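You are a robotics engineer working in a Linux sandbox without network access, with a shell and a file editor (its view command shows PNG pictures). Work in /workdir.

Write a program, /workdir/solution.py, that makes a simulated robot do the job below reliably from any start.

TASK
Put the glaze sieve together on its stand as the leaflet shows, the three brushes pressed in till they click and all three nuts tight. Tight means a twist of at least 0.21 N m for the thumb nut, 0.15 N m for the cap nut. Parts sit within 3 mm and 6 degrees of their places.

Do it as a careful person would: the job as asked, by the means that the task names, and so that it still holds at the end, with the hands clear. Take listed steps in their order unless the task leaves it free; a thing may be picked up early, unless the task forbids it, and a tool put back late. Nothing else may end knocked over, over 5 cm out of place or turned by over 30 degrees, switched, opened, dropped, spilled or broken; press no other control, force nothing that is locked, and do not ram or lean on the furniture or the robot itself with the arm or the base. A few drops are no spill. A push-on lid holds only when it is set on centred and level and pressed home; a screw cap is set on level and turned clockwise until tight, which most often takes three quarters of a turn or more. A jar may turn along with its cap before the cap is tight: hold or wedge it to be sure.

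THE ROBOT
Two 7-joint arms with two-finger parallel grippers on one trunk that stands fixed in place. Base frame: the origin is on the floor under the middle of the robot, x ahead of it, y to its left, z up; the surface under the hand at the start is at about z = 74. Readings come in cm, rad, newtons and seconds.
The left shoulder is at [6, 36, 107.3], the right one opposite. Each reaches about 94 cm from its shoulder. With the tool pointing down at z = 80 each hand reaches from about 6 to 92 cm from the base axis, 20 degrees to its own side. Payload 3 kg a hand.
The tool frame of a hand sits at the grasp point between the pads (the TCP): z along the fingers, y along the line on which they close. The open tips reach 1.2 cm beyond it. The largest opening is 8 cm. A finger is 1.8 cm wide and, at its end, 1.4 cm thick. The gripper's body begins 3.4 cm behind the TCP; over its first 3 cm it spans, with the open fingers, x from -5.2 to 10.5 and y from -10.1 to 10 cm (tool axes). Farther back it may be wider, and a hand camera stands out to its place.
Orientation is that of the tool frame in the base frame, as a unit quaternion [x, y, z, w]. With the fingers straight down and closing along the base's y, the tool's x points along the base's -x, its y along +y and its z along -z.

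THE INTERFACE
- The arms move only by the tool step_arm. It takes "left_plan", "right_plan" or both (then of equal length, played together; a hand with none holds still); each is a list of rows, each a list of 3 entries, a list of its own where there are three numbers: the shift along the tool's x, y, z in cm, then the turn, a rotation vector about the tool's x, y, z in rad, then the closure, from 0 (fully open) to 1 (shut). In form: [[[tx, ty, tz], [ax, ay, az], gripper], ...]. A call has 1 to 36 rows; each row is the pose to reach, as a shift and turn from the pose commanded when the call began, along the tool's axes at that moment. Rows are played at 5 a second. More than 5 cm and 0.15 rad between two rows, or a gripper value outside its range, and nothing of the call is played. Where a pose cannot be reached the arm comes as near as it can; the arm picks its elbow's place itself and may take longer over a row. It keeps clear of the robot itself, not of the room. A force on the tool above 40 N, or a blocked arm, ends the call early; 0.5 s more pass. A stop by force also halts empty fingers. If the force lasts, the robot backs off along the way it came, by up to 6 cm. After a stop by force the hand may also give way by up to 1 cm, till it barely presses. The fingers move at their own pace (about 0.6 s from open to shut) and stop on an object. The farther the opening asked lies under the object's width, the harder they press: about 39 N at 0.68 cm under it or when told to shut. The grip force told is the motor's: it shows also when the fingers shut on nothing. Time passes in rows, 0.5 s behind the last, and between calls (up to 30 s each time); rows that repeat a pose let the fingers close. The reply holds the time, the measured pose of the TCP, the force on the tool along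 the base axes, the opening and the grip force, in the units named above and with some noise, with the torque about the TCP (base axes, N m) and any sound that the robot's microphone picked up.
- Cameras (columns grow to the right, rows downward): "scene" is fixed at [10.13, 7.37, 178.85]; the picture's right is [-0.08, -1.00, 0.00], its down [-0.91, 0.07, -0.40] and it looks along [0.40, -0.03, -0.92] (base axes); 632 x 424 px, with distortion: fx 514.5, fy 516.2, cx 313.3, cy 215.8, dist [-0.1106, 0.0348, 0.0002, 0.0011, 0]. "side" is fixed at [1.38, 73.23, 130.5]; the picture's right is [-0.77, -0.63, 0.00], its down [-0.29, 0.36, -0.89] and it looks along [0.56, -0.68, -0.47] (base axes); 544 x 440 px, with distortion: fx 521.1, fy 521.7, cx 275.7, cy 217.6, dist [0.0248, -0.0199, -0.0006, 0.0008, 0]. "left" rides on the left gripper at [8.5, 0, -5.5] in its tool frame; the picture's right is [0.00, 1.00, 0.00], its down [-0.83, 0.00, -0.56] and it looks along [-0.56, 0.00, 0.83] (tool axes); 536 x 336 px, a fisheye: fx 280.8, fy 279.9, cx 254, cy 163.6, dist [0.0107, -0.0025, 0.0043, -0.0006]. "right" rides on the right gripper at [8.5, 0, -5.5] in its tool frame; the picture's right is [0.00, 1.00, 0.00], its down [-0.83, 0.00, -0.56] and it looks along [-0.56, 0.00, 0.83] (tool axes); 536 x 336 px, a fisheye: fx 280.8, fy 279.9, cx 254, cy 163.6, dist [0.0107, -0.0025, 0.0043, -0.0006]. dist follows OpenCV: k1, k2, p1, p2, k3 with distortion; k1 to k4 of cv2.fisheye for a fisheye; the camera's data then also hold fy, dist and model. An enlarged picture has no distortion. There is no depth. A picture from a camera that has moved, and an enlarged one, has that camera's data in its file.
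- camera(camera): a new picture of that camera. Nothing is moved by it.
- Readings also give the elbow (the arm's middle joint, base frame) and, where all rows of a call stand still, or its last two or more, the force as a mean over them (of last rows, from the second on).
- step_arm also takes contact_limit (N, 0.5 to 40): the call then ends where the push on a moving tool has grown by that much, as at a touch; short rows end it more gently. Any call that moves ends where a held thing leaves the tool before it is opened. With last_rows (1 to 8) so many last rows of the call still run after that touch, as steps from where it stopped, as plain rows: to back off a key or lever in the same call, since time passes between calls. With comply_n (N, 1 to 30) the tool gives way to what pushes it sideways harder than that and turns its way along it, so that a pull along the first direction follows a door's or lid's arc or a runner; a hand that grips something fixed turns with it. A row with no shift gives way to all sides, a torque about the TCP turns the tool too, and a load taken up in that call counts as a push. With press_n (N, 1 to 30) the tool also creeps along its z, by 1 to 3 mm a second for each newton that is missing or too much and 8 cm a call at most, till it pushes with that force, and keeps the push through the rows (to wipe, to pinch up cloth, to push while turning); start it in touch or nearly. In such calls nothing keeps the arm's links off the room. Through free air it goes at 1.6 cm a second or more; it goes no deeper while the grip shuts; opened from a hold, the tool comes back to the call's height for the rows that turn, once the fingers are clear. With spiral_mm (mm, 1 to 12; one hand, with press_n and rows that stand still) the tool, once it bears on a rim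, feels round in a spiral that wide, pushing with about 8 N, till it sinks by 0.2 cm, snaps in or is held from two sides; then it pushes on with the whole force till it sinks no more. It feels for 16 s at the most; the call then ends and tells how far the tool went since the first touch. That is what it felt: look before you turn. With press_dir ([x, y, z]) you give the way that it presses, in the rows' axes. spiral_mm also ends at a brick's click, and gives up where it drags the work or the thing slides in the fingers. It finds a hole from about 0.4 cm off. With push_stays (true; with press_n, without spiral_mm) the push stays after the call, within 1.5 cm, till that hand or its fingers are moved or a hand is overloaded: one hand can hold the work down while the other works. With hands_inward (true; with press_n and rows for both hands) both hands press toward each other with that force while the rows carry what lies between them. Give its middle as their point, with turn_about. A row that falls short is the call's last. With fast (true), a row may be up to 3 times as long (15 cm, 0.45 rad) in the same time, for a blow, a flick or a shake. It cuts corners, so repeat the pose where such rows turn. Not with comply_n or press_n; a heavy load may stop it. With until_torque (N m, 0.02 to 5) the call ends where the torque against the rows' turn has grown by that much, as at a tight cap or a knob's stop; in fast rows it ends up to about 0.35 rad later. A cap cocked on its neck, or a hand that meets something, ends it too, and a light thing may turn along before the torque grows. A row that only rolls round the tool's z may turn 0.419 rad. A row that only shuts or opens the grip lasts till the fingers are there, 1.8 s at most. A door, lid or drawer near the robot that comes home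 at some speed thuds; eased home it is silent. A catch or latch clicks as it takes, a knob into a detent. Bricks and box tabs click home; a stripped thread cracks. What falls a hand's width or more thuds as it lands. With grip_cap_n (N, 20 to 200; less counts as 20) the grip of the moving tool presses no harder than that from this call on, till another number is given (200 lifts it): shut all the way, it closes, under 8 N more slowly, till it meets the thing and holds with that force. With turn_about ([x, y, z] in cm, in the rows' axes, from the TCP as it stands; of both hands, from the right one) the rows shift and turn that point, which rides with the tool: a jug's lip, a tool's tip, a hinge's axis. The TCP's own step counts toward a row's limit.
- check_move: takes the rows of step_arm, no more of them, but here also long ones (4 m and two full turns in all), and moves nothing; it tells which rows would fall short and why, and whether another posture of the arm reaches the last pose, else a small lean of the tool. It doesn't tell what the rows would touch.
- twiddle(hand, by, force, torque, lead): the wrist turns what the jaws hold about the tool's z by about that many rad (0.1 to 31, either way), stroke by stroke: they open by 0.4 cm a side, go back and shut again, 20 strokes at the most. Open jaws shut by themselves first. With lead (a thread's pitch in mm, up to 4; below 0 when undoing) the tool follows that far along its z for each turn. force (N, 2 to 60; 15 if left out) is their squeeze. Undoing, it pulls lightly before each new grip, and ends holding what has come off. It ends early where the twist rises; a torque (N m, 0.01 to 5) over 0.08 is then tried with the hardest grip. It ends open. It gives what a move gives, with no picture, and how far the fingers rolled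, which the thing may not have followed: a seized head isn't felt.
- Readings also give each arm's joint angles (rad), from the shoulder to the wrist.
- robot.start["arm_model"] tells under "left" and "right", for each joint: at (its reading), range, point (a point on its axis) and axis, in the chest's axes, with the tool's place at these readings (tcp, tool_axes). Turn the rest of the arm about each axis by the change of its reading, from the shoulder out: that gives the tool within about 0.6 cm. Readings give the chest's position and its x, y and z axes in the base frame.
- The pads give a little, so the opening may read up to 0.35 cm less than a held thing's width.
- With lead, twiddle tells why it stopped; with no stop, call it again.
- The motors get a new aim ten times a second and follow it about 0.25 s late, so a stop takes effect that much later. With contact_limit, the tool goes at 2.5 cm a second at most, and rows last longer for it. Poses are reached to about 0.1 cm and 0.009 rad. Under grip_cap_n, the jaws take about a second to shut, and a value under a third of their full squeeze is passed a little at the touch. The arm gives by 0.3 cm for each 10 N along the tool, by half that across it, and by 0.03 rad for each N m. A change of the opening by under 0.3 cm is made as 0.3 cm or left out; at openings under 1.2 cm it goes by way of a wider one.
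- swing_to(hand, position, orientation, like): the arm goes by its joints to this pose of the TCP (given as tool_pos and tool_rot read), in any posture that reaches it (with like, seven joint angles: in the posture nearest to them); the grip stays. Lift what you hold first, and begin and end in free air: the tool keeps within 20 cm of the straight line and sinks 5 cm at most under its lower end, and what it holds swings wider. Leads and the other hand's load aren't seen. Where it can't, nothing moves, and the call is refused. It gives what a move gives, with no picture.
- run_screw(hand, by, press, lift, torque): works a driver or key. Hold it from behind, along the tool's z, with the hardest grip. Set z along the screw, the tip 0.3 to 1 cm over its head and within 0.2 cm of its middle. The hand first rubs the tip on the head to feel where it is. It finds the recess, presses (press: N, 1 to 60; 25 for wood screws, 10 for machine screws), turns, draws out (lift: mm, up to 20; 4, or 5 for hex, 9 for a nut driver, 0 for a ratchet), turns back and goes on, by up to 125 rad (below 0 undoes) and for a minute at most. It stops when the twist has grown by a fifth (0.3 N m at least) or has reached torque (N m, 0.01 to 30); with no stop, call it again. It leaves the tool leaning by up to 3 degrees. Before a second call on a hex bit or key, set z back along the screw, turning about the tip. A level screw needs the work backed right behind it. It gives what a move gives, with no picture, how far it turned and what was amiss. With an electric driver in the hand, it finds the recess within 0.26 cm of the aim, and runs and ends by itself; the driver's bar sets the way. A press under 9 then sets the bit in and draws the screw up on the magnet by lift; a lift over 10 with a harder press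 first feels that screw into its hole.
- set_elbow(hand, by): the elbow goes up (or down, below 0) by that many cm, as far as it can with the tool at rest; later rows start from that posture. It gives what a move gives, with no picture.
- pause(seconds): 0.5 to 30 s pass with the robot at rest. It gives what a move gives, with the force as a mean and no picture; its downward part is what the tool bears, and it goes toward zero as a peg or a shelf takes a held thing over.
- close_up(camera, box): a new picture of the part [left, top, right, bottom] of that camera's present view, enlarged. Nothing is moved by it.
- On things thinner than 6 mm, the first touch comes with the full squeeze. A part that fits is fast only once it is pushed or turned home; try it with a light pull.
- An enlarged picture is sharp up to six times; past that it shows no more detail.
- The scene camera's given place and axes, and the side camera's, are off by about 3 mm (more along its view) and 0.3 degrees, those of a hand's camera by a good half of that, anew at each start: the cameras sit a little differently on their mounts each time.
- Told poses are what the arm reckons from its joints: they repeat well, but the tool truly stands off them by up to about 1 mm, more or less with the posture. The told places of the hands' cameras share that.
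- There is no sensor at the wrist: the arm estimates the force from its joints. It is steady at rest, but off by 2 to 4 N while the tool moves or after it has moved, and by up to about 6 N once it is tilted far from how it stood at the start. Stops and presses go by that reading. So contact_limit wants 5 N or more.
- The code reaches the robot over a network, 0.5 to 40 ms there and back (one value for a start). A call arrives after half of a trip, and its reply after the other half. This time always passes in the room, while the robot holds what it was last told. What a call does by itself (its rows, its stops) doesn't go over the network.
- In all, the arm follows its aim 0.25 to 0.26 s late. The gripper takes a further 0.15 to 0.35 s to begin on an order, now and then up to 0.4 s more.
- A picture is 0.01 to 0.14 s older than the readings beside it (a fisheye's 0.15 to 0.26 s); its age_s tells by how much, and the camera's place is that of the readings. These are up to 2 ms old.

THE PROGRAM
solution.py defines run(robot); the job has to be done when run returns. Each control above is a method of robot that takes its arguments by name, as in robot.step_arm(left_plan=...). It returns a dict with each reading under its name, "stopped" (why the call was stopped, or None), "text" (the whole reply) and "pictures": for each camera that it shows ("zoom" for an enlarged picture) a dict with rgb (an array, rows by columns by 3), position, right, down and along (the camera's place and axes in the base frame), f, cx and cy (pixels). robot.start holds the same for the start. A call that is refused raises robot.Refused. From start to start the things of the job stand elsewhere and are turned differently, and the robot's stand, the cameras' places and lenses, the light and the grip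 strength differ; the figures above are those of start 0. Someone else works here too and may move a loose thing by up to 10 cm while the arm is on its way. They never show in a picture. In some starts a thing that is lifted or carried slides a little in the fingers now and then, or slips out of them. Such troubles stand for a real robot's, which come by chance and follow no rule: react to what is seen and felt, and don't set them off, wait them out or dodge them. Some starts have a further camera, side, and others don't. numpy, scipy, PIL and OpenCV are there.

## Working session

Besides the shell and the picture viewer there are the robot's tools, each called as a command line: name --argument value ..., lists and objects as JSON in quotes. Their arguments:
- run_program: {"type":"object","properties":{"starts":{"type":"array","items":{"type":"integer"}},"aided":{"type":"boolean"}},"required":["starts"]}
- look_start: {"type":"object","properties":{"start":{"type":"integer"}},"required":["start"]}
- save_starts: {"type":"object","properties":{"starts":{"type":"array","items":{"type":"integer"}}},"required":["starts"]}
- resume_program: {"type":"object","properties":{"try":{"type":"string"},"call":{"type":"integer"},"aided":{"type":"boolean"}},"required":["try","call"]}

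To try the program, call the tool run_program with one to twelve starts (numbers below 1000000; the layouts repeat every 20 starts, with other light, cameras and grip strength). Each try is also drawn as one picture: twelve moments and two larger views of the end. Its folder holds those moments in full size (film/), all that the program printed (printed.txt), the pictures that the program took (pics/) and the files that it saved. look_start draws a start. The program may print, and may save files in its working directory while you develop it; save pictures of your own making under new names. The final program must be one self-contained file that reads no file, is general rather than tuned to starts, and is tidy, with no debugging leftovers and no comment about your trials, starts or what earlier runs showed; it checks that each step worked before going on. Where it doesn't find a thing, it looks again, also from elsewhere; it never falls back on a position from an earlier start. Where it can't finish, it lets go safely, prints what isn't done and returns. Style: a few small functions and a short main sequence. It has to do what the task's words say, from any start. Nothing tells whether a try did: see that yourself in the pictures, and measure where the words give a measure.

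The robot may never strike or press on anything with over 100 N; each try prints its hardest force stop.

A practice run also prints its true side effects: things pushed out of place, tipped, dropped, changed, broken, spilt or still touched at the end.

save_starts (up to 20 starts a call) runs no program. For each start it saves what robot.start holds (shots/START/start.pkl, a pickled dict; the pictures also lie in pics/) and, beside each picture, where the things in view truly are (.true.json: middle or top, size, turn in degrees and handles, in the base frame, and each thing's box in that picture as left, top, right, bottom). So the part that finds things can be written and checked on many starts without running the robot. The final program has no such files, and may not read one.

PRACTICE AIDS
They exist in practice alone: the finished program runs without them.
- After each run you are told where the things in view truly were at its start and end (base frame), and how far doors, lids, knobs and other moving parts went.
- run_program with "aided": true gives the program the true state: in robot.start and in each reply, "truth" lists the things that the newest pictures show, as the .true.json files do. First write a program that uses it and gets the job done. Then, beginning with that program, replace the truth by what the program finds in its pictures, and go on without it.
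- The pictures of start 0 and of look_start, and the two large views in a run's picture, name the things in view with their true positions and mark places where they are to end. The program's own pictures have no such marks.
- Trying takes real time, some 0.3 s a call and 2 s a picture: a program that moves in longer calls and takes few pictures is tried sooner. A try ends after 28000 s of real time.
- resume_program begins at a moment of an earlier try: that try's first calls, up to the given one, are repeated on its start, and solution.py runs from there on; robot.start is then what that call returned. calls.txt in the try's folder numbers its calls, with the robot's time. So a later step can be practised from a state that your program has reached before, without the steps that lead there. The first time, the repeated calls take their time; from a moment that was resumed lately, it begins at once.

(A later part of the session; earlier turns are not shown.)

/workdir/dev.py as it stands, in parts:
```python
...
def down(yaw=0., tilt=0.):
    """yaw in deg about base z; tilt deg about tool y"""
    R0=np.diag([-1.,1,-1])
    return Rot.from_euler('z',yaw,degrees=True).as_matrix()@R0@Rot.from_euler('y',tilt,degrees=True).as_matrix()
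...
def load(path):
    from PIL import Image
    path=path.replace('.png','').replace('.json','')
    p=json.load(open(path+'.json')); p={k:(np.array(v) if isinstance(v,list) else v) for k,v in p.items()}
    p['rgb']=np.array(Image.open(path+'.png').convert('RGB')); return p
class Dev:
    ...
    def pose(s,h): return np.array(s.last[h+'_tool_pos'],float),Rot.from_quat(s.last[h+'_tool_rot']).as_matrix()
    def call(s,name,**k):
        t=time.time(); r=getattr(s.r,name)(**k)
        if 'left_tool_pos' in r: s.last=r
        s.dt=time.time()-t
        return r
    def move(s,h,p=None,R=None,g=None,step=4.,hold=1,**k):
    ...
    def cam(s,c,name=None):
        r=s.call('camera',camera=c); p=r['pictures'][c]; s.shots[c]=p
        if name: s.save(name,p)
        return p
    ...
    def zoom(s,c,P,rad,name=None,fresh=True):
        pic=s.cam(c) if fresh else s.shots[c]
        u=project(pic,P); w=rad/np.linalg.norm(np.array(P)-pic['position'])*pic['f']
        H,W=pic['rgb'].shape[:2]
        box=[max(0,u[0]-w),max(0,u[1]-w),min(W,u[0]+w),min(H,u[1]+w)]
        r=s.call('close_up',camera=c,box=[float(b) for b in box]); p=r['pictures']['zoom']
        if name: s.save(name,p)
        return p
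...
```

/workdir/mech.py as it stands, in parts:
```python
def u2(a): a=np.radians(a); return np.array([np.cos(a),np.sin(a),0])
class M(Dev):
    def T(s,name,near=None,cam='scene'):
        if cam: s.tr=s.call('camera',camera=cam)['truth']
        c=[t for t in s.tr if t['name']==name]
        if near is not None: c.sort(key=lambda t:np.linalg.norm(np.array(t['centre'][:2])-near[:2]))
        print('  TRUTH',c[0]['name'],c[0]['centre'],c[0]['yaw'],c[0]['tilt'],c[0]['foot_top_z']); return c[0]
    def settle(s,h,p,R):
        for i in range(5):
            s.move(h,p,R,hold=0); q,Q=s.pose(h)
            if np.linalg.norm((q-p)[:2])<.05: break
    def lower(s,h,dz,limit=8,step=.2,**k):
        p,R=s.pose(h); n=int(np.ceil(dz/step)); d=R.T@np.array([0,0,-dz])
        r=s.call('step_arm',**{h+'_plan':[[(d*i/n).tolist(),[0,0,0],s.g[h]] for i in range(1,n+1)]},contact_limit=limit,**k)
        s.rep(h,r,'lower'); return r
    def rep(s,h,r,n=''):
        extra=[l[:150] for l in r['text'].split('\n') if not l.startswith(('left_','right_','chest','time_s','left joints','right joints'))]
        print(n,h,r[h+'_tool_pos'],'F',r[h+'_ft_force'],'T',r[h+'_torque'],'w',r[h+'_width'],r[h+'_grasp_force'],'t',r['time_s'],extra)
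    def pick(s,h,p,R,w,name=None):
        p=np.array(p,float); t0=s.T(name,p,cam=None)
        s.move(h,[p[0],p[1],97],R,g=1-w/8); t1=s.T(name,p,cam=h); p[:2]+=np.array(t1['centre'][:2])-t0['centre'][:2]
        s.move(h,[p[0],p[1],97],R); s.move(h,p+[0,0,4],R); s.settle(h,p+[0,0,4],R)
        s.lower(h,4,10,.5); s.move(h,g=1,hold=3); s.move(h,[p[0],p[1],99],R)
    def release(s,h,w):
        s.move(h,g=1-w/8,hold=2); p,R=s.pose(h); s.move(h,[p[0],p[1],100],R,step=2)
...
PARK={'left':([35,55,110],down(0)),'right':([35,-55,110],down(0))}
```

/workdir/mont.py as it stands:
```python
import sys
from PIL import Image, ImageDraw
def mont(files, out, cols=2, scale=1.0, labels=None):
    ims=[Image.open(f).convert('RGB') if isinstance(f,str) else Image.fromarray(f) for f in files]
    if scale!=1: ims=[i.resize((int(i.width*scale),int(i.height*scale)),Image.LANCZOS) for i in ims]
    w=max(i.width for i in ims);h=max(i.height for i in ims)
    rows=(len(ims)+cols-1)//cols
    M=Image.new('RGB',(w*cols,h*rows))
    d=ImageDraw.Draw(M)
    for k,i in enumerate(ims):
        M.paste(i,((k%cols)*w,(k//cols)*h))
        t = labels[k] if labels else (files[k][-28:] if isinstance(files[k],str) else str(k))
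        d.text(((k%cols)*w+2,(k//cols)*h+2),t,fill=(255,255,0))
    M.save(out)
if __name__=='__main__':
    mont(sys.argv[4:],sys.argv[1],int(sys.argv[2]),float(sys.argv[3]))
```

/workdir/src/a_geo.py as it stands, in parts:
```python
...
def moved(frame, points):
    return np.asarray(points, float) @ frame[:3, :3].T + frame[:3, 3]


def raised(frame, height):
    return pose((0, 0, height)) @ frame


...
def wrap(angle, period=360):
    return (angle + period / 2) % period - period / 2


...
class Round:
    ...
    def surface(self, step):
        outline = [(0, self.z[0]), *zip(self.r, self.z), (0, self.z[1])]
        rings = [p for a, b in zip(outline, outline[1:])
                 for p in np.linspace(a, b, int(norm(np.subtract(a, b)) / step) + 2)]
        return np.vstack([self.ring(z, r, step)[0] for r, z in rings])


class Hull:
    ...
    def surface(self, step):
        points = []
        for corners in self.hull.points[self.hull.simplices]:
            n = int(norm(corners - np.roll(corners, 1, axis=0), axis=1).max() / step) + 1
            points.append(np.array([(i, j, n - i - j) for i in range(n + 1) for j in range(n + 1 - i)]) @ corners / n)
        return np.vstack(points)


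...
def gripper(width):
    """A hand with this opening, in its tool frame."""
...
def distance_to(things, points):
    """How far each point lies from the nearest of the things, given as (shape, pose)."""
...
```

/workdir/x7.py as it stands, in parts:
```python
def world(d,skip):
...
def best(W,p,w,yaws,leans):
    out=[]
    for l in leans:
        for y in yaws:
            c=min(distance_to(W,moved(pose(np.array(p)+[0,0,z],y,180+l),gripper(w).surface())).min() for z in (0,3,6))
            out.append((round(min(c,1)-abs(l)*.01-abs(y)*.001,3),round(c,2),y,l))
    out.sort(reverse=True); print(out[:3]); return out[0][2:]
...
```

View /workdir/v/a.png

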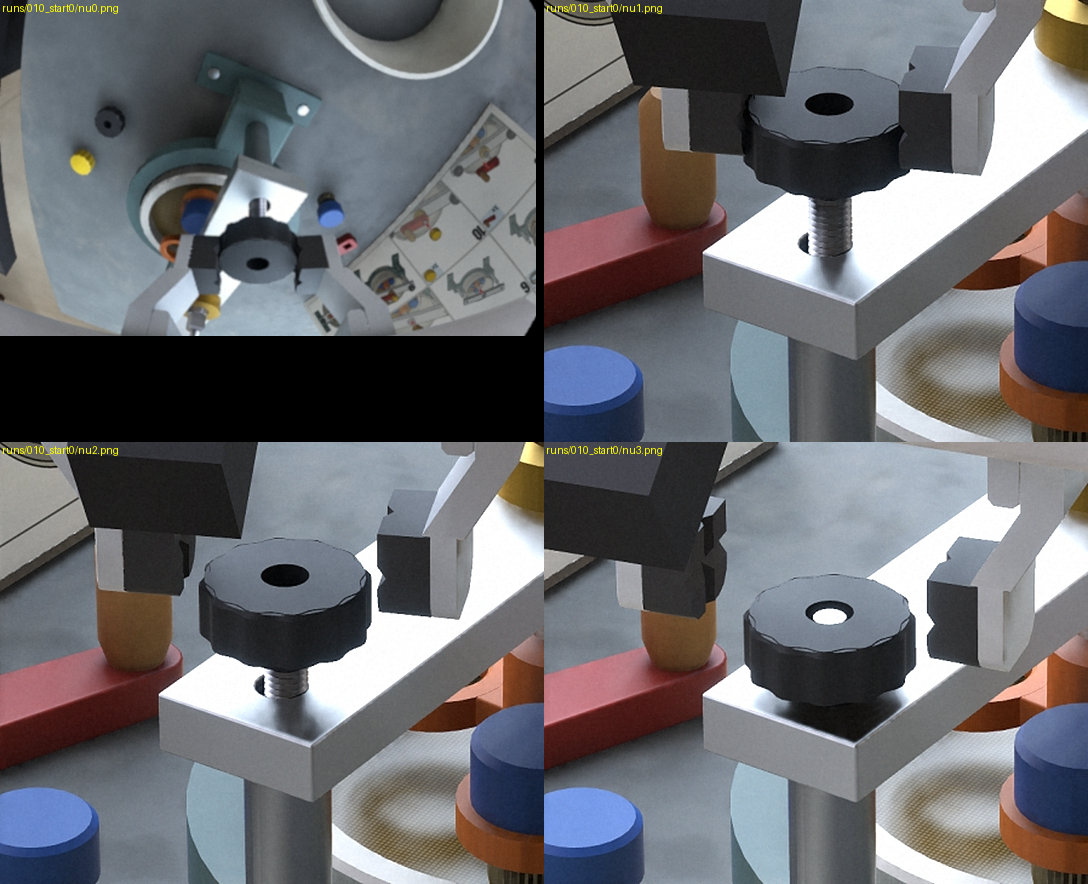

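```bash
cd /workdir
python3 - <<'E'
s=open('/workdir/x7.py').read()
open('/workdir/x7lib.py','w').write(s[:s.index('def run')])
E
cat > x8.py <<'E'
def run(robot):
    d=M(robot); Z=lambda z:np.array([0,0,z])
    for i in range(2):
        r=d.call('twiddle',hand='left',by=10,force=15,torque=.3,lead=1.25); d.rep('left',r); print({k:v for k,v in r.items() if not k.startswith(('left','right','text','truth','chest'))}); d.T('thumb nut',S+[0,9,0],cam='left')
        if r['stopped']: break
    d.release('left',4.5); d.move('left',*PARK['left'])
    t=d.T('sieve crank'); y=t['yaw']; hole=np.array(t['centre'])-2.55*u2(y); hole[2]=75.35; p=hole+.6*u2(y)
    hy=y if y>-80 else y+360
    h='right' if hy<200 else 'left'
    if h=='left': hy=y
    print(h,hy,best(world(d,np.array(t['centre'])),p,3.6,[hy],[0]))
    d.move(h,[55,20 if h=='left' else -20,105],down(hy/2)); d.pick(h,p,down(hy),3.6,'sieve crank'); d.rep(h,d.last); d.cam(h,'cr0'); d.zoom(h,d.pose(h)[0],3.5,'cr1')
    t=d.T('sieve crank',cam=h); q,Q=d.pose(h); off=Q.T@(np.r_[t['centre'][:2],t['foot_top_z'][0]]-2.55*u2(t['yaw'])-q); dy=wrap(t['yaw']-hy); print('off',off,dy)
    d.move(h,S+Z(26),down(hy)); r=d.T('brush rotor',cam=h); ax=np.array(r['centre'])-.82*u2(r['yaw']+90); ax[2]=74; print('axis',ax)
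    cy=min((r['yaw']+90*k for k in range(-4,5)),key=lambda a:abs(a-hy)); R=down(cy-dy)
    d.move(h,ax+Z(22)-R@off,R); d.settle(h,ax+Z(18.3)-R@off,R); d.zoom(h,ax+Z(17.5),3.5,'cr2'); d.lower(h,3,8,.15); d.T('sieve crank',cam=h); d.T('brush rotor',cam=None); d.zoom('side',ax+Z(17),5,'cr3')
E
cat src/a_geo.py dev.py mech.py x7lib.py x8.py > solution.py
```

```text
(no output)
```

resume_program --try "010_start0" --call 244 --aided true

```text
start 0: the program ran to its end; ended at 321 s after 30 calls; force stops 0; side effects: none; picture: runs/011_start0/film.png
truly, at the start (base frame, cm): mesh screen middle [35.0, 27.5, 75.8], turned 96.0 degrees; brush rotor middle [45.6, -13.3, 78.9], turned -34.0 degrees; sieve hopper middle [54.1, 34.0, 77.0], turned -86.0 degrees; sieve bridge middle [73.4, -25.4, 74.6], turned 150.0 degrees; brass bush middle [50.0, -30.1, 75.1], turned 29.0 degrees; sieve crank middle [68.9, 4.3, 76.3], turned -107.0 degrees; sieve brush middle [62.5, 11.1, 75.7], turned -116.0 degrees; sieve brush middle [65.8, -7.2, 75.7], turned -179.0 degrees; sieve brush middle [57.0, -12.2, 75.7], turned 117.0 degrees; thumb nut middle [59.9, 21.5, 74.7], turned -22.0 degrees; thumb nut middle [38.2, 9.0, 74.7], turned -146.0 degrees; cap nut middle [36.2, 2.5, 74.9], turned -9.0 degrees; leaflet middle [82.9, 11.7, 87.3], turned -85.0 degrees; catch bowl middle [50.6, 8.0, 76.3], turned 6.0 degrees
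truly, at the end (base frame, cm): mesh screen middle [50.6, 7.9, 82.2], turned 100.0 degrees; brush rotor middle [51.5, 8.0, 87.1], turned -90.0 degrees; sieve hopper middle [50.7, 8.0, 84.0], turned -83.0 degrees; sieve bridge middle [50.6, 8.1, 87.6], turned -84.0 degrees; brass bush middle [50.6, 8.0, 88.1], turned 27.0 degrees; sieve crank middle [68.9, 4.3, 76.3], turned -107.0 degrees; sieve brush middle [62.5, 11.1, 75.7], turned -116.0 degrees; sieve brush middle [49.0, 10.8, 82.6], turned -116.0 degrees; sieve brush middle [58.2, -10.0, 75.4], turned 44.0 degrees; thumb nut middle [59.9, 21.5, 74.7], turned -22.0 degrees; thumb nut middle [38.2, 9.0, 74.7], turned -146.0 degrees; cap nut middle [36.2, 2.5, 74.9], turned -9.0 degrees; catch bowl middle [50.6, 8.0, 76.3], turned 6.0 degrees
 left [49.32, 17.45, 91.45] F [0.7, 0.3, -0.6] T [0.04, 0.09, -0.08] w 0.0 1.5 t 289.8 ['fingers rolled: 0.0', 'strokes: 0', 'stopped: the jaws are shut, and hold nothing']
{'stopped': 'the jaws are shut, and hold nothing', 'time_s': 289.8, 'fingers rolled': 0.0, 'strokes': 0, 'pictures': {}}
  TRUTH thumb nut [59.9, 21.5, 74.7] -22.0 0 [74.0, 75.5]
  TRUTH sieve crank [68.9, 4.3, 76.3] -107.0 0 [74.0, 78.6]
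[(np.float64(0.418), np.float64(0.52), -107.0, 0)]
left -107.0 (-107.0, 0)
  TRUTH sieve crank [68.9, 4.3, 76.3] -107.0 0 [74.0, 78.6]
  TRUTH sieve crank [68.9, 4.3, 76.3] -107.0 0 [74.0, 78.6]
lower left [69.53, 6.21, 78.61] F [1.1, -0.5, 0.5] T [0.09, 0.17, -0.09] w 3.53 0.1 t 307.7 ["stopped in row 4 (left hand): the force on the tool changed by as much as was asked; the commanded pose now lies on the row's line, as far along as th"]
 left [69.4, 6.15, 98.98] F [-0.1, -0.8, 0.6] T [0.19, -0.28, -0.01] w 0.0 30.4 t 311.3 []
  TRUTH sieve crank [68.9, 4.3, 76.3] -107.0 0 [74.0, 78.6]
off [ 0.6046892   0.10470044 24.98060259] 0.0
  TRUTH brush rotor [51.5, 8.0, 87.1] -90.0 0 [82.2, 91.9]
axis [50.68  8.   74.  ]
lower left [50.6, 7.45, 114.24] F [0.5, -1.1, 0.7] T [0.14, -0.17, -0.16] w 0.0 31.0 t 320.9 []
  TRUTH sieve crank [68.9, 4.3, 76.3] -107.0 0 [74.0, 78.6]
  TRUTH brush rotor [51.5, 8.0, 87.1] -90.0 0 [82.2, 91.9]
```

View /workdir/runs/011_start0/film.png

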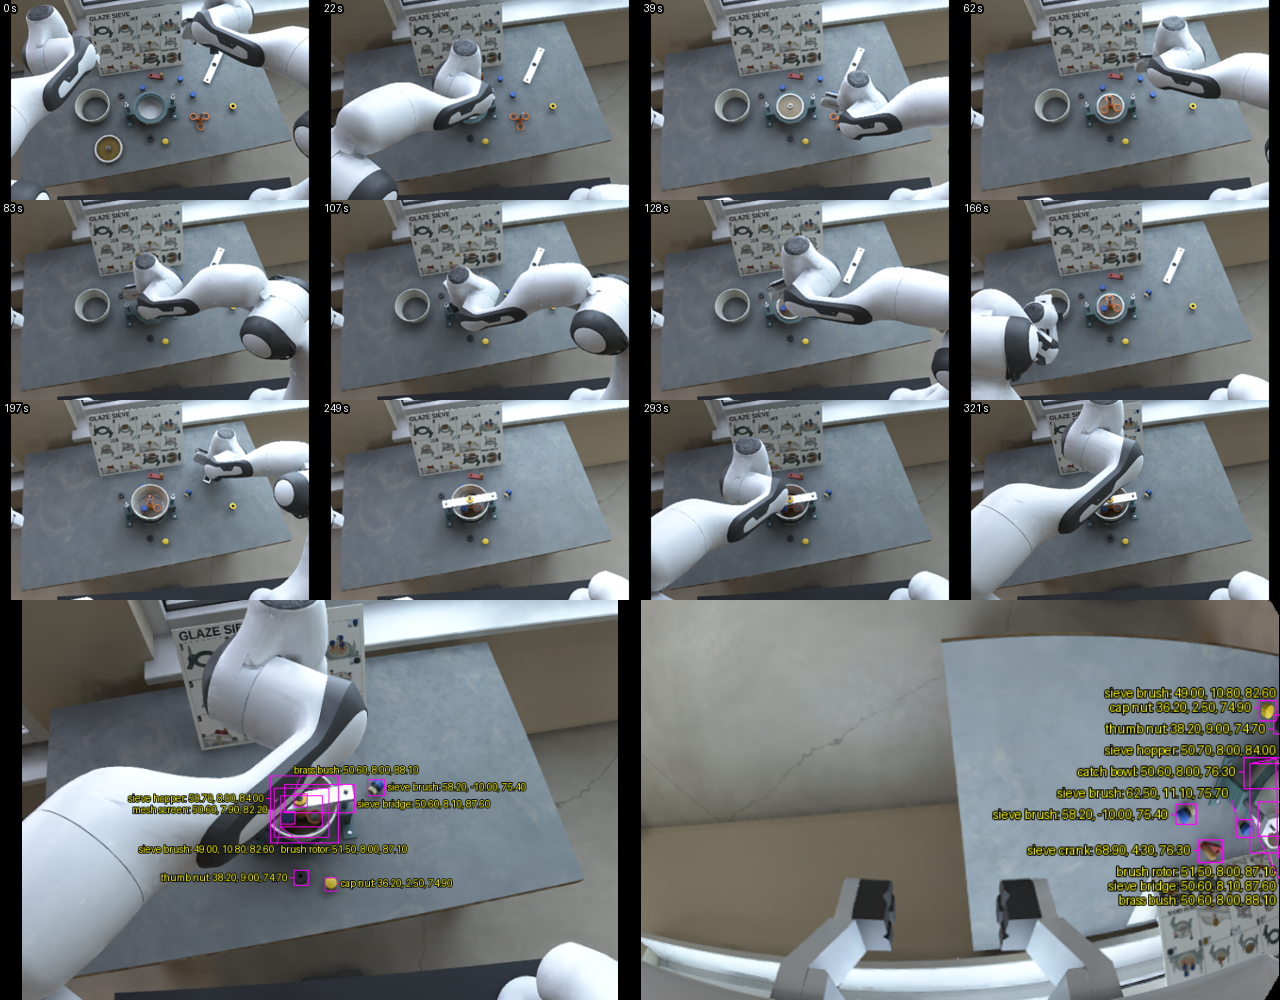

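```bash
cd /workdir && cat > x8.py <<'E'
def run(robot):
    d=M(robot); Z=lambda z:np.array([0,0,z]); h='left'
    d.release('left',4.5)
    t=d.T('sieve crank',cam='scene'); y=t['yaw']; knob=np.array(t['centre'])+2.65*u2(y); knob[2]=77.9
    d.move(h,[60,10,102],down(0)); d.pick(h,knob,down(0),3.6,'sieve crank'); d.rep(h,d.last); d.cam(h,'ck0'); d.T('sieve crank',cam=h)
    d.move(h,[50,38,99],down(70)); d.move(h,[50,38,80],down(70)); d.lower(h,3,8,.3); d.release(h,4)
    t=d.T('sieve crank',cam=h); y=t['yaw']; hole=np.array(t['centre'])-2.55*u2(y); hole[2]=75.35; p=hole+.6*u2(y)
    hy=y
    d.pick(h,p,down(hy),3.6,'sieve crank'); d.rep(h,d.last); d.cam(h,'cr0'); d.zoom(h,d.pose(h)[0],3.5,'cr1')
    t=d.T('sieve crank',cam=h); q,Q=d.pose(h); off=Q.T@(np.r_[t['centre'][:2],t['foot_top_z'][0]]-2.55*u2(t['yaw'])-q); dy=wrap(t['yaw']-hy); print('off',off,dy)
    d.move(h,S+Z(26),down(hy)); r=d.T('brush rotor',cam=h); ax=np.array(r['centre'])-.82*u2(r['yaw']+90); ax[2]=74; print('axis',ax)
    cy=min((r['yaw']+90*k for k in range(-4,5)),key=lambda a:abs(a+170)); R=down(cy-dy)
    d.move(h,ax+Z(22)-R@off,R); d.settle(h,ax+Z(18.3)-R@off,R); d.zoom(h,ax+Z(17.5),3.5,'cr2'); d.lower(h,3,8,.15); d.T('sieve crank',cam=h); d.T('brush rotor',cam=None); d.zoom('side',ax+Z(17),5,'cr3');  d.zoom(h,ax+Z(17.5),3.5,'cr4')
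E
cat src/a_geo.py dev.py mech.py x7lib.py x8.py > solution.py
```

```text
(no output)
```

resume_program --try "010_start0" --call 244 --aided true

```text
start 0: the program ran to its end; ended at 346 s after 49 calls; force stops 0; side effects: sv crank is still touched; picture: runs/012_start0/film.png
truly, at the start (base frame, cm): mesh screen middle [35.0, 27.5, 75.8], turned 96.0 degrees; brush rotor middle [45.6, -13.3, 78.9], turned -34.0 degrees; sieve hopper middle [54.1, 34.0, 77.0], turned -86.0 degrees; sieve bridge middle [73.4, -25.4, 74.6], turned 150.0 degrees; brass bush middle [50.0, -30.1, 75.1], turned 29.0 degrees; sieve crank middle [68.9, 4.3, 76.3], turned -107.0 degrees; sieve brush middle [62.5, 11.1, 75.7], turned -116.0 degrees; sieve brush middle [65.8, -7.2, 75.7], turned -179.0 degrees; sieve brush middle [57.0, -12.2, 75.7], turned 117.0 degrees; thumb nut middle [59.9, 21.5, 74.7], turned -22.0 degrees; thumb nut middle [38.2, 9.0, 74.7], turned -146.0 degrees; cap nut middle [36.2, 2.5, 74.9], turned -9.0 degrees; leaflet middle [82.9, 11.7, 87.3], turned -85.0 degrees; catch bowl middle [50.6, 8.0, 76.3], turned 6.0 degrees
truly, at the end (base frame, cm): mesh screen middle [50.6, 7.9, 82.2], turned 100.0 degrees; brush rotor middle [51.5, 8.0, 87.1], turned -90.0 degrees; sieve hopper middle [50.7, 8.0, 84.0], turned -83.0 degrees; sieve bridge middle [50.6, 8.1, 87.6], turned -84.0 degrees; brass bush middle [50.7, 8.0, 88.1], turned 26.0 degrees; sieve crank middle [48.2, 8.0, 91.9], turned -180.0 degrees; sieve brush middle [62.5, 11.1, 75.7], turned -116.0 degrees; sieve brush middle [49.0, 10.8, 82.6], turned -116.0 degrees; sieve brush middle [58.2, -10.0, 75.4], turned 44.0 degrees; thumb nut middle [59.9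, 21.5, 74.7], turned -22.0 degrees; thumb nut middle [38.2, 9.0, 74.7], turned -146.0 degrees; cap nut middle [36.2, 2.5, 74.9], turned -9.0 degrees; catch bowl middle [50.6, 8.0, 76.3], turned 6.0 degrees; leaflet middle [82.9, 11.7, 87.3], turned -85.0 degrees
  TRUTH sieve crank [68.9, 4.3, 76.3] -107.0 0 [74.0, 78.6]
  TRUTH sieve crank [68.9, 4.3, 76.3] -107.0 0 [74.0, 78.6]
  TRUTH sieve crank [68.9, 4.3, 76.3] -107.0 0 [74.0, 78.6]
lower left [68.11, 1.77, 77.88] F [0.4, -0.7, 0.1] T [0.05, -0.1, 0.0] w 3.53 0.2 t 303.4 []
 left [68.18, 1.81, 99.06] F [0.1, -0.1, -2.2] T [0.03, -0.08, 0.06] w 1.67 39.0 t 307.0 []
  TRUTH sieve crank [69.0, 4.4, 97.4] -107.0 0 [95.1, 99.7]
lower left [50.0, 37.94, 77.89] F [0.8, -0.7, 0.0] T [0.21, -0.14, -0.05] w 1.67 39.5 t 314.3 ["stopped in row 9 (left hand): the force on the tool changed by as much as was asked; the commanded pose now lies on the row's line, as far along as th"]
  TRUTH sieve crank [47.9, 39.6, 76.3] -37.0 0 [74.0, 78.6]
  TRUTH sieve crank [47.9, 39.6, 76.3] -37.0 0 [74.0, 78.6]
  TRUTH sieve crank [47.9, 39.6, 76.3] -37.0 0 [74.0, 78.6]
lower left [46.33, 40.79, 75.36] F [0.3, 0.5, 0.5] T [0.08, -0.01, 0.09] w 3.57 0.0 t 329.0 []
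 left [46.32, 40.69, 98.96] F [0.9, -0.2, -0.2] T [0.06, -0.08, -0.06] w 2.13 39.1 t 332.6 []
  TRUTH sieve crank [47.9, 39.5, 99.9] -38.0 0 [97.6, 102.2]
off [0.57138504 0.04773874 1.36      ] -1.0
  TRUTH brush rotor [51.5, 8.0, 87.1] -90.0 0 [82.2, 91.9]
axis [50.68  8.   74.  ]
lower left [50.12, 8.0, 90.92] F [-0.1, -0.4, 4.6] T [0.0, -0.04, -0.15] w 2.13 38.9 t 345.5 []
  TRUTH sieve crank [48.2, 8.0, 91.9] -180.0 0 [89.6, 94.2]
  TRUTH brush rotor [51.5, 8.0, 87.1] -90.0 0 [82.2, 92.0]
```

```bash
cd /workdir && tail -2 runs/012_start0/calls.txt; python3 mont.py v/a.png 3 0.9 runs/012_start0/{ck0,cr0,cr1,cr2,cr3,cr4}.png; cat > x9.py <<'E'
def run(robot):
    d=M(robot); Z=lambda z:np.array([0,0,z]); h='left'
    d.release('left',3.2); d.T('sieve crank',cam=h)
    p=np.array([36.2,2.5,75.6]); y,l=best(world(d,p),p,4.0,range(-200,60,10),(0,))
    d.move(h,[45,5,100],down(-90)); d.pick(h,p,down(y,l),4.0,'cap nut'); d.rep(h,d.last)
    R=down(-60); d.move(h,S+Z(26),R); t=d.T('cap nut',cam=h); q,Q=d.pose(h); off=np.r_[t['centre'][:2],t['foot_top_z'][0]]-q
    r=d.T('brush rotor',cam=h); ax=np.array(r['centre'])-.82*u2(r['yaw']+90); ax[2]=74; print('axis',ax,off)
    d.settle(h,ax+Z(18.5)-off,R); d.zoom(h,ax+Z(18),3.5,'ca0'); d.lower(h,2,7,.1); d.T('cap nut',cam=h); d.zoom('side',ax+Z(17),5,'ca1')
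    d.move(h,g=1-3.4/8,hold=2); t=d.T('cap nut',cam=h); d.zoom('side',ax+Z(17),5,'ca2')
    d.move(h,np.r_[t['centre'][:2],t['foot_top_z'][0]+1.5],R)
    for i in range(3):
        r=d.call('twiddle',hand=h,by=6,force=15,torque=.25,lead=1.0); d.rep(h,r); d.T('cap nut',cam=h); d.T('sieve crank',cam=None)
    d.zoom('side',ax+Z(17),5,'ca3')
E
cat src/a_geo.py dev.py mech.py x7lib.py x9.py > solution.py
```

```text
292 345.8 s camera
293 345.8 s close_up
```

View /workdir/v/a.png

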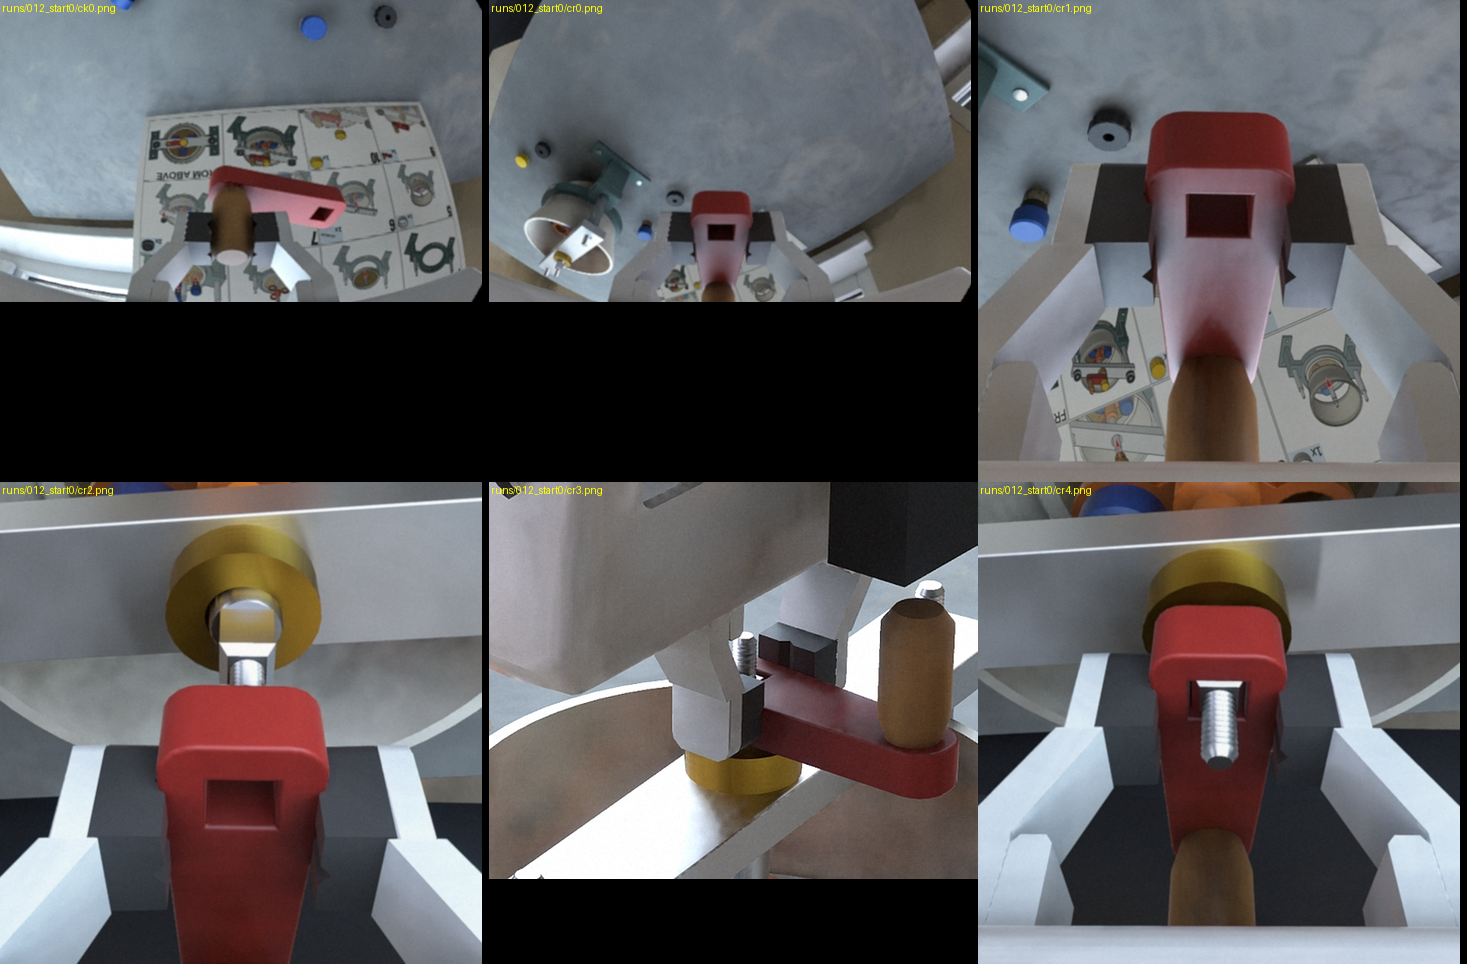

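resume_program --try "012_start0" --call 293 --aided true

```text
start 0: the program ran to its end; ended at 453 s after 36 calls; force stops 0; side effects: none; picture: runs/013_start0/film.png
truly, at the start (base frame, cm): mesh screen middle [35.0, 27.5, 75.8], turned 96.0 degrees; brush rotor middle [45.6, -13.3, 78.9], turned -34.0 degrees; sieve hopper middle [54.1, 34.0, 77.0], turned -86.0 degrees; sieve bridge middle [73.4, -25.4, 74.6], turned 150.0 degrees; brass bush middle [50.0, -30.1, 75.1], turned 29.0 degrees; sieve crank middle [68.9, 4.3, 76.3], turned -107.0 degrees; sieve brush middle [62.5, 11.1, 75.7], turned -116.0 degrees; sieve brush middle [65.8, -7.2, 75.7], turned -179.0 degrees; sieve brush middle [57.0, -12.2, 75.7], turned 117.0 degrees; thumb nut middle [59.9, 21.5, 74.7], turned -22.0 degrees; thumb nut middle [38.2, 9.0, 74.7], turned -146.0 degrees; cap nut middle [36.2, 2.5, 74.9], turned -9.0 degrees; leaflet middle [82.9, 11.7, 87.3], turned -85.0 degrees; catch bowl middle [50.6, 8.0, 76.3], turned 6.0 degrees
truly, at the end (base frame, cm): mesh screen middle [50.6, 7.9, 82.2], turned 100.0 degrees; brush rotor middle [50.2, 8.6, 87.1], turned 26.0 degrees; sieve hopper middle [50.6, 8.0, 84.0], turned -83.0 degrees; sieve bridge middle [50.6, 8.0, 87.6], turned -84.0 degrees; brass bush middle [50.5, 7.9, 88.1], turned 22.0 degrees; sieve crank middle [51.7, 5.5, 91.7], turned -64.0 degrees; sieve brush middle [62.5, 11.1, 75.7], turned -116.0 degrees; sieve brush middle [48.7, 5.2, 82.6], turned -1.0 degrees; sieve brush middle [58.2, -10.0, 75.4], turned 44.0 degrees; thumb nut middle [59.9, 21.5, 74.7], turned -22.0 degrees; thumb nut middle [38.2, 9.0, 74.7], turned -146.0 degrees; cap nut middle [50.6, 7.9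, 92.3], turned -27.0 degrees; catch bowl middle [50.6, 8.0, 76.3], turned 6.0 degrees; leaflet middle [82.9, 11.7, 87.3], turned -85.0 degrees
  TRUTH sieve crank [47.8, 8.0, 91.7] -179.0 6 [89.0, 94.4]
[(1.0, np.float64(1.76), 0, 0), (0.99, np.float64(1.93), 10, 0), (0.99, np.float64(1.82), -10, 0)]
  TRUTH cap nut [36.2, 2.5, 74.9] -9.0 0 [74.0, 75.8]
  TRUTH cap nut [36.2, 2.5, 74.9] -9.0 0 [74.0, 75.8]
lower left [36.22, 2.45, 75.6] F [0.2, -0.9, 0.6] T [0.25, -0.13, -0.24] w 4.03 0.0 t 361.7 []
 left [36.13, 2.53, 98.99] F [0.6, 0.0, -0.9] T [-0.1, -0.04, -0.06] w 2.43 38.6 t 365.6 []
  TRUTH cap nut [50.5, 8.1, 99.3] -76.0 1 [98.4, 100.3]
  TRUTH brush rotor [51.4, 8.0, 87.1] -89.0 1 [82.1, 92.0]
axis [50.58012489  7.98568903 74.        ] [-0.07  0.07 -1.59]
lower left [50.72, 7.85, 93.53] F [1.1, 0.0, 1.9] T [0.11, 0.19, 0.0] w 2.43 38.7 t 371.7 ["stopped in row 10 (left hand): the force on the tool changed by as much as was asked; the commanded pose now lies on the row's line, as far along as t"]
  TRUTH cap nut [50.7, 7.9, 92.9] -76.0 0 [91.9, 93.8]
  TRUTH cap nut [50.4, 8.0, 92.3] -76.0 1 [91.4, 93.3]
 left [50.39, 7.99, 92.97] F [1.6, 0.3, -0.2] T [0.02, 0.04, -0.2] w 3.88 0.0 t 403.4 ['fingers rolled: 6.004', 'strokes: 4']
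  TRUTH cap nut [50.4, 8.0, 92.3] -59.0 1 [91.4, 93.3]
  TRUTH sieve crank [48.4, 6.2, 91.7] -138.0 6 [89.0, 94.4]
 left [50.46, 7.91, 92.97] F [0.8, 0.8, 0.6] T [0.01, 0.06, 0.03] w 3.88 0.2 t 424.2 ['fingers rolled: 6.004', 'strokes: 3']
  TRUTH cap nut [50.5, 7.9, 92.3] -44.0 0 [91.4, 93.2]
  TRUTH sieve crank [49.9, 5.3, 91.7] -102.0 5 [89.1, 94.4]
 left [50.55, 7.9, 92.95] F [0.5, -0.9, -0.6] T [0.12, 0.02, 0.07] w 3.88 0.0 t 453.2 ['fingers rolled: 6.004', 'strokes: 3']
  TRUTH cap nut [50.6, 7.9, 92.3] -27.0 0 [91.4, 93.2]
  TRUTH sieve crank [51.7, 5.5, 91.7] -64.0 5 [89.1, 94.4]
```

```bash
cd /workdir && tail -2 runs/013_start0/calls.txt
cat > x10.py <<'E'
def run(robot):
    d=M(robot); Z=lambda z:np.array([0,0,z]); h='left'
    d.call('twiddle',hand=h,by=1.6,force=15); t=d.T('sieve crank',cam=h); y=t['yaw']
    F=pose(S+u2(y)*5.7+Z(16.4),y+180,85); W=world(d,np.array(t['centre']))
    print('clear',distance_to(W,moved(F,gripper(2.8).surface())).min())
    d.move('right',g=1-2.8/8,hold=2)
    p=F[:3,3]+u2(y)*8; R=F[:3,:3]
    d.move('right',p+[0,-10,10],down(y+180,-45)); print(d.last['right_joint angles'],d.last['right_elbow'],d.pose('right')[0])
    d.move('right',p,R); print(d.last['right_joint angles'],d.last['right_elbow'],d.pose('right')[0],p)
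    d.move('right',F[:3,3],R,step=.5,contact_limit=10); d.cam('side','ho0'); d.cam('scene','ho1'); d.cam('right','ho2')
    for i in range(5):
        r=d.call('twiddle',hand=h,by=15,force=15,torque=.25,lead=1.0); d.rep(h,r); d.rep('right',r); d.T('cap nut',cam=h); d.T('sieve crank',cam=None)
        if r['stopped']: break
    d.zoom('side',S+Z(17),12,'ho3')
E
cat src/a_geo.py dev.py mech.py x7lib.py x10.py > solution.py
```

```text
328 453.3 s camera
329 453.3 s close_up
```

resume_program --try "013_start0" --call 324 --aided true

```text
start 0: the program ran to its end; ended at 762 s after 22 calls; force stops 0; side effects: none; picture: runs/014_start0/film.png
truly, at the start (base frame, cm): mesh screen middle [35.0, 27.5, 75.8], turned 96.0 degrees; brush rotor middle [45.6, -13.3, 78.9], turned -34.0 degrees; sieve hopper middle [54.1, 34.0, 77.0], turned -86.0 degrees; sieve bridge middle [73.4, -25.4, 74.6], turned 150.0 degrees; brass bush middle [50.0, -30.1, 75.1], turned 29.0 degrees; sieve crank middle [68.9, 4.3, 76.3], turned -107.0 degrees; sieve brush middle [62.5, 11.1, 75.7], turned -116.0 degrees; sieve brush middle [65.8, -7.2, 75.7], turned -179.0 degrees; sieve brush middle [57.0, -12.2, 75.7], turned 117.0 degrees; thumb nut middle [59.9, 21.5, 74.7], turned -22.0 degrees; thumb nut middle [38.2, 9.0, 74.7], turned -146.0 degrees; cap nut middle [36.2, 2.5, 74.9], turned -9.0 degrees; leaflet middle [82.9, 11.7, 87.3], turned -85.0 degrees; catch bowl middle [50.6, 8.0, 76.3], turned 6.0 degrees
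truly, at the end (base frame, cm): mesh screen middle [50.5, 8.0, 82.2], turned 95.0 degrees; brush rotor middle [50.3, 7.2, 87.1], turned 163.0 degrees; sieve hopper middle [50.6, 8.0, 84.0], turned -83.0 degrees; sieve bridge middle [50.7, 8.1, 87.6], turned -84.0 degrees; brass bush middle [50.6, 8.0, 88.2], turned 23.0 degrees; sieve crank middle [51.5, 10.6, 91.7], turned 73.0 degrees; sieve brush middle [62.5, 11.1, 75.7], turned -116.0 degrees; sieve brush middle [53.7, 8.7, 82.6], turned 136.0 degrees; sieve brush middle [58.2, -10.0, 75.4], turned 44.0 degrees; thumb nut middle [59.9, 21.5, 74.7], turned -22.0 degrees; thumb nut middle [38.2, 9.0, 74.7], turned -146.0 degrees; cap nut middle [50.7, 8.0, 92.3], turned -115.0 degrees; catch bowl middle [50.6, 8.0, 76.3], turned 6.0 degrees; leaflet middle [82.9, 11.7, 87.3], turned -85.0 degrees
  TRUTH sieve crank [47.8, 8.6, 91.7] 167.0 6 [89.0, 94.4]
clear 1.6042113235957587
[-0.407, -1.143, 1.52, 2.543, 0.693, 0.6, 0.836] [-16.99, -17.1, 120.81] [ 37.22   1.09 100.4 ]
[-0.543, -1.035, 1.733, 2.436, -0.475, 0.476, 1.998] [-13.58, -14.59, 122.31] [37.19  6.24 95.35] [37.25113011 11.08182944 90.4       ]
move right [45.05  9.28 90.4 ] err [-7.47 -2.9   4.65] [0.091 0.399 0.001] F [-0.1, 1.4, 1.9] w 2.81 0.1 t 455.0 
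 left [50.53, 7.93, 93.04] F [1.6, -1.1, -0.6] T [0.27, 0.1, -0.11] w 3.88 0.0 t 518.2 ['fingers rolled: 14.992', 'strokes: 6']
 right [37.58, 6.34, 95.06] F [0.3, 0.7, 3.1] T [0.09, 0.24, -0.48] w 2.81 0.1 t 518.2 ['fingers rolled: 14.992', 'strokes: 6']
  TRUTH cap nut [50.6, 8.0, 92.3] 85.0 0 [91.4, 93.2]
  TRUTH sieve crank [50.8, 10.6, 91.7] 86.0 6 [89.1, 94.4]
 left [50.49, 8.01, 93.03] F [1.3, -0.2, 0.3] T [-0.01, -0.06, -0.2] w 3.88 0.1 t 581.8 ['fingers rolled: 14.992', 'strokes: 7']
 right [37.58, 6.34, 95.06] F [0.5, -0.1, 2.6] T [-0.02, 0.26, -0.44] w 2.81 0.0 t 581.8 ['fingers rolled: 14.992', 'strokes: 7']
  TRUTH cap nut [50.5, 7.9, 92.3] -55.0 0 [91.4, 93.2]
  TRUTH sieve crank [52.9, 6.7, 91.7] -25.0 6 [89.1, 94.4]
 left [50.56, 7.95, 93.03] F [1.1, -0.4, -0.3] T [0.05, -0.02, -0.13] w 3.88 0.0 t 635.8 ['fingers rolled: 14.992', 'strokes: 6']
 right [37.58, 6.34, 95.06] F [-0.8, 1.4, 1.9] T [0.01, 0.21, -0.63] w 2.81 0.1 t 635.8 ['fingers rolled: 14.992', 'strokes: 6']
  TRUTH cap nut [50.5, 7.9, 92.3] 165.0 0 [91.3, 93.2]
  TRUTH sieve crank [48.5, 6.1, 91.7] -135.0 5 [89.1, 94.4]
 left [50.52, 7.84, 93.01] F [1.5, -0.8, -1.2] T [0.06, 0.01, 0.06] w 3.88 0.0 t 698.8 ['fingers rolled: 14.992', 'strokes: 6']
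 right [37.58, 6.34, 95.06] F [0.8, 2.0, 1.5] T [0.05, 0.18, -0.46] w 2.81 0.0 t 698.8 ['fingers rolled: 14.992', 'strokes: 6']
  TRUTH cap nut [50.5, 7.9, 92.3] 24.0 0 [91.3, 93.2]
  TRUTH sieve crank [49.5, 10.4, 91.7] 111.0 5 [89.1, 94.4]
 left [50.54, 7.88, 92.97] F [0.7, -1.2, -1.0] T [0.13, -0.11, -0.05] w 3.88 0.1 t 761.8 ['fingers rolled: 14.992', 'strokes: 6']
 right [37.58, 6.34, 95.06] F [0.1, 2.1, 1.6] T [-0.23, 0.1, -0.51] w 2.81 0.0 t 761.8 ['fingers rolled: 14.992', 'strokes: 6']
  TRUTH cap nut [50.7, 8.0, 92.3] -115.0 1 [91.3, 93.2]
  TRUTH sieve crank [51.5, 10.6, 91.7] 73.0 6 [89.1, 94.4]
```

```bash
cd /workdir && cat > x11.py <<'E'
def rows_for(d,h,Fs,g=.6):
    p,R=d.pose(h); out=[]
    for F in Fs: out.append([(R.T@(F[:3,3]-p)).tolist(),Rot.from_matrix(R.T@F[:3,:3]).as_rotvec().tolist(),g])
    return out
def run(robot):
    d=M(robot); Z=lambda z:np.array([0,0,z])
    print(robot.start.get('arm_model'))
    d.release('left',4); d.move('left',*PARK['left']); print(d.last['right_joint angles'])
    for sx,sy in ((50,-12),(50,0),(50,12),(60,0),(68,-12),(68,12)):
      for ph in (-160,-140,-120,-60,-45):
        P=np.array([sx,sy,74.]); F=pose(P+u2(ph)*5.9+Z(19),ph+180,80); G=pose(P+u2(ph)*11+Z(19),ph+180,80)
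        t=time.time(); r=d.call('check_move',right_plan=rows_for(d,'right',[raised(G,12),G,F])); print(sx,sy,ph,round(time.time()-t,2),r['text'][:330])
E
cat src/a_geo.py dev.py mech.py x7lib.py x11.py > solution.py; python3 - <<'E'
import pickle,json
s=pickle.load(open('/workdir/shots/0/start.pkl','rb')); print(json.dumps(s['arm_model'])[:2500])
E
```

```text
{"left": {"at": [-0.02112, -0.12252, 0.0644, 2.23315, 0.00908, 1.03114, 0.03822], "range": [[-2.86234, 2.86234], [-1.72788, 1.72788], [-2.86234, 2.86234], [0.10472, 3.03687], [-2.86234, 2.86234], [-0.57596, 3.12414], [-3.64774, 2.07694]], "point": [[6.0, 36.0, 0.0], [6.0, 36.0, 0.0], [2.14, 35.92, 31.36], [10.32, 35.56, 32.37], [47.47, 34.07, 19.7], [47.47, 34.07, 19.7], [56.25, 33.73, 8.99]], "axis": [[0.0, 0.0, -1.0], [-0.0212, 0.9998, 0.0], [0.1221, 0.0026, -0.9925], [0.0428, 0.9991, 0.0079], [-0.857, 0.0327, 0.5143], [0.0381, 0.9993, 0.0001], [0.0006, -0.0001, 1.0]], "slides": [false, false, false, false, false, false, false], "tcp": [56.25, 33.74, -1.01], "tool_axes": [[-1.0, 0.0, 0.0006], [0.0, 1.0, 0.0001], [-0.0006, 0.0001, -1.0]]}, "right": {"at": [0.26704, 0.27995, 0.07784, 1.75266, -0.02443, 1.11003, 0.35081], "range": [[-2.86234, 2.86234], [-1.72788, 1.72788], [-2.86234, 2.86234], [0.10472, 3.03687], [-2.86234, 2.86234], [-0.57596, 3.12414], [-3.64774, 2.07694]], "point": [[6.0, -36.0, 0.0], [6.0, -36.0, 0.0], [14.42, -33.7, 30.37], [21.88, -30.99, 28.1], [57.67, -18.04, 18.4], [57.67, -18.04, 18.4], [65.92, -15.0, 7.7]], "axis": [[0.0, 0.0, 1.0], [-0.2639, 0.9646, 0.0], [0.2665, 0.0729, 0.9611], [-0.3352, 0.9419, 0.0215], [0.8406, 0.3092, -0.4448], [-0.3455, 0.9384, -0.0004], [0.0, -0.0004, -1.0]], "slides": [false, false, false, false, false, false, false], "tcp": [65.92, -15.0, -2.3], "tool_axes": [[-1.0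, -0.0019, 0.0], [-0.0019, 1.0, -0.0004], [0.0, -0.0004, -1.0]]}}
```

resume_program --try "013_start0" --call 324 --aided true

```text
start 0: the program ran to its end; ended at 431 s after 33 calls; force stops 0; side effects: none; picture: runs/015_start0/film.png
truly, at the start (base frame, cm): mesh screen middle [35.0, 27.5, 75.8], turned 96.0 degrees; brush rotor middle [45.6, -13.3, 78.9], turned -34.0 degrees; sieve hopper middle [54.1, 34.0, 77.0], turned -86.0 degrees; sieve bridge middle [73.4, -25.4, 74.6], turned 150.0 degrees; brass bush middle [50.0, -30.1, 75.1], turned 29.0 degrees; sieve crank middle [68.9, 4.3, 76.3], turned -107.0 degrees; sieve brush middle [62.5, 11.1, 75.7], turned -116.0 degrees; sieve brush middle [65.8, -7.2, 75.7], turned -179.0 degrees; sieve brush middle [57.0, -12.2, 75.7], turned 117.0 degrees; thumb nut middle [59.9, 21.5, 74.7], turned -22.0 degrees; thumb nut middle [38.2, 9.0, 74.7], turned -146.0 degrees; cap nut middle [36.2, 2.5, 74.9], turned -9.0 degrees; leaflet middle [82.9, 11.7, 87.3], turned -85.0 degrees; catch bowl middle [50.6, 8.0, 76.3], turned 6.0 degrees
truly, at the end (base frame, cm): mesh screen middle [50.5, 8.0, 82.2], turned 100.0 degrees; brush rotor middle [50.7, 8.7, 87.1], turned -12.0 degrees; sieve hopper middle [50.6, 8.0, 84.0], turned -83.0 degrees; sieve bridge middle [50.6, 8.0, 87.6], turned -84.0 degrees; brass bush middle [50.5, 8.0, 88.1], turned 22.0 degrees; sieve crank middle [49.9, 5.3, 91.7], turned -102.0 degrees; sieve brush middle [62.5, 11.1, 75.7], turned -116.0 degrees; sieve brush middle [47.4, 6.9, 82.6], turned -38.0 degrees; sieve brush middle [58.2, -10.0, 75.4], turned 44.0 degrees; thumb nut middle [59.9, 21.5, 74.7], turned -22.0 degrees; thumb nut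 middle [38.2, 9.0, 74.7], turned -146.0 degrees; cap nut middle [50.5, 7.9, 92.3], turned -44.0 degrees; catch bowl middle [50.6, 8.0, 76.3], turned 6.0 degrees
at its end (1 is at the shoulder); short by 36.6 cm and 1.117 rad; another posture of the arm reaches the last pose)
50 12 -120 0.22 right hand would fall short: row 1 (row 1: joint 4 at its end (1 is at the shoulder); short by 29.2 cm and 0.977 rad; another posture of the arm reaches the last pose)
50 12 -60 0.07 every row is in reach
50 12 -45 0.07 every row is in reach
60 0 -160 0.28 right hand would fall short: row 1, 2, 3 (row 1: the arm would meet the robot's body; short by 9.6 cm and 0.314 rad; another posture of the arm reaches the last pose)
60 0 -140 0.3 right hand would fall short: row 1 (row 1: joint 5 at its end (1 is at the shoulder); short by 7.0 cm and 0.244 rad; another posture of the arm reaches the last pose)
60 0 -120 0.07 every row is in reach
60 0 -60 0.07 every row is in reach
60 0 -45 0.37 right hand would fall short: row 2 (row 2: joint 2 at its end (1 is at the shoulder); short by 1.1 cm and 0.0 rad; another posture of the arm reaches the last pose)
68 -12 -160 0.26 right hand would fall short: row 1, 2, 3 (row 1: joint 5 at its end (1 is at the shoulder); short by 9.3 cm and 0.367 rad; another posture of the arm reaches the last pose)
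68 -12 -140 0.07 every row is in reach
68 -12 -120 0.07 every row is in reach
68 -12 -60 0.35 right hand would fall short: row 2 (row 2: the arm is stretched; short by 3.0 cm and 0.0 rad; another posture of the arm reaches the last pose)
68 -12 -45 0.33 right hand would fall short: row 1, 2, 3 (row 1: the arm is stretched; short by 4.7 cm and 0.227 rad; no clear posture reaches the last pose from here; it does with the tool turned by [-0.07, 0.07, -0.524] rad about the base axes)
68 12 -160 0.31 right hand would fall short: row 1, 2, 3 (row 1: joint 5, 7 at its end (1 is at the shoulder); short by 7.9 cm and 0.209 rad; another posture of the arm reaches the last pose)
68 12 -140 0.29 right hand would fall short: row 1, 2, 3 (row 1: joint 5 at its end (1 is at the shoulder); short by 13.4 cm and 0.384 rad; another posture of the arm reaches the last pose)
68 12 -120 0.07 every row is in reach
68 12 -60 0.51 right hand would fall short: row 1, 2, 3 (row 1: the arm is stretched; short by 0.3 cm and 0.017 rad; no clear posture reaches the last pose from here; it does with the tool turned by [-0.052, 0.087, -0.524] rad about the base axes)
68 12 -45 0.41 right hand would fall short: row 1, 2, 3 (row 1: the arm is stretched; short by 6.8 cm and 0.244 rad; no clear posture reaches the last pose from here)
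```

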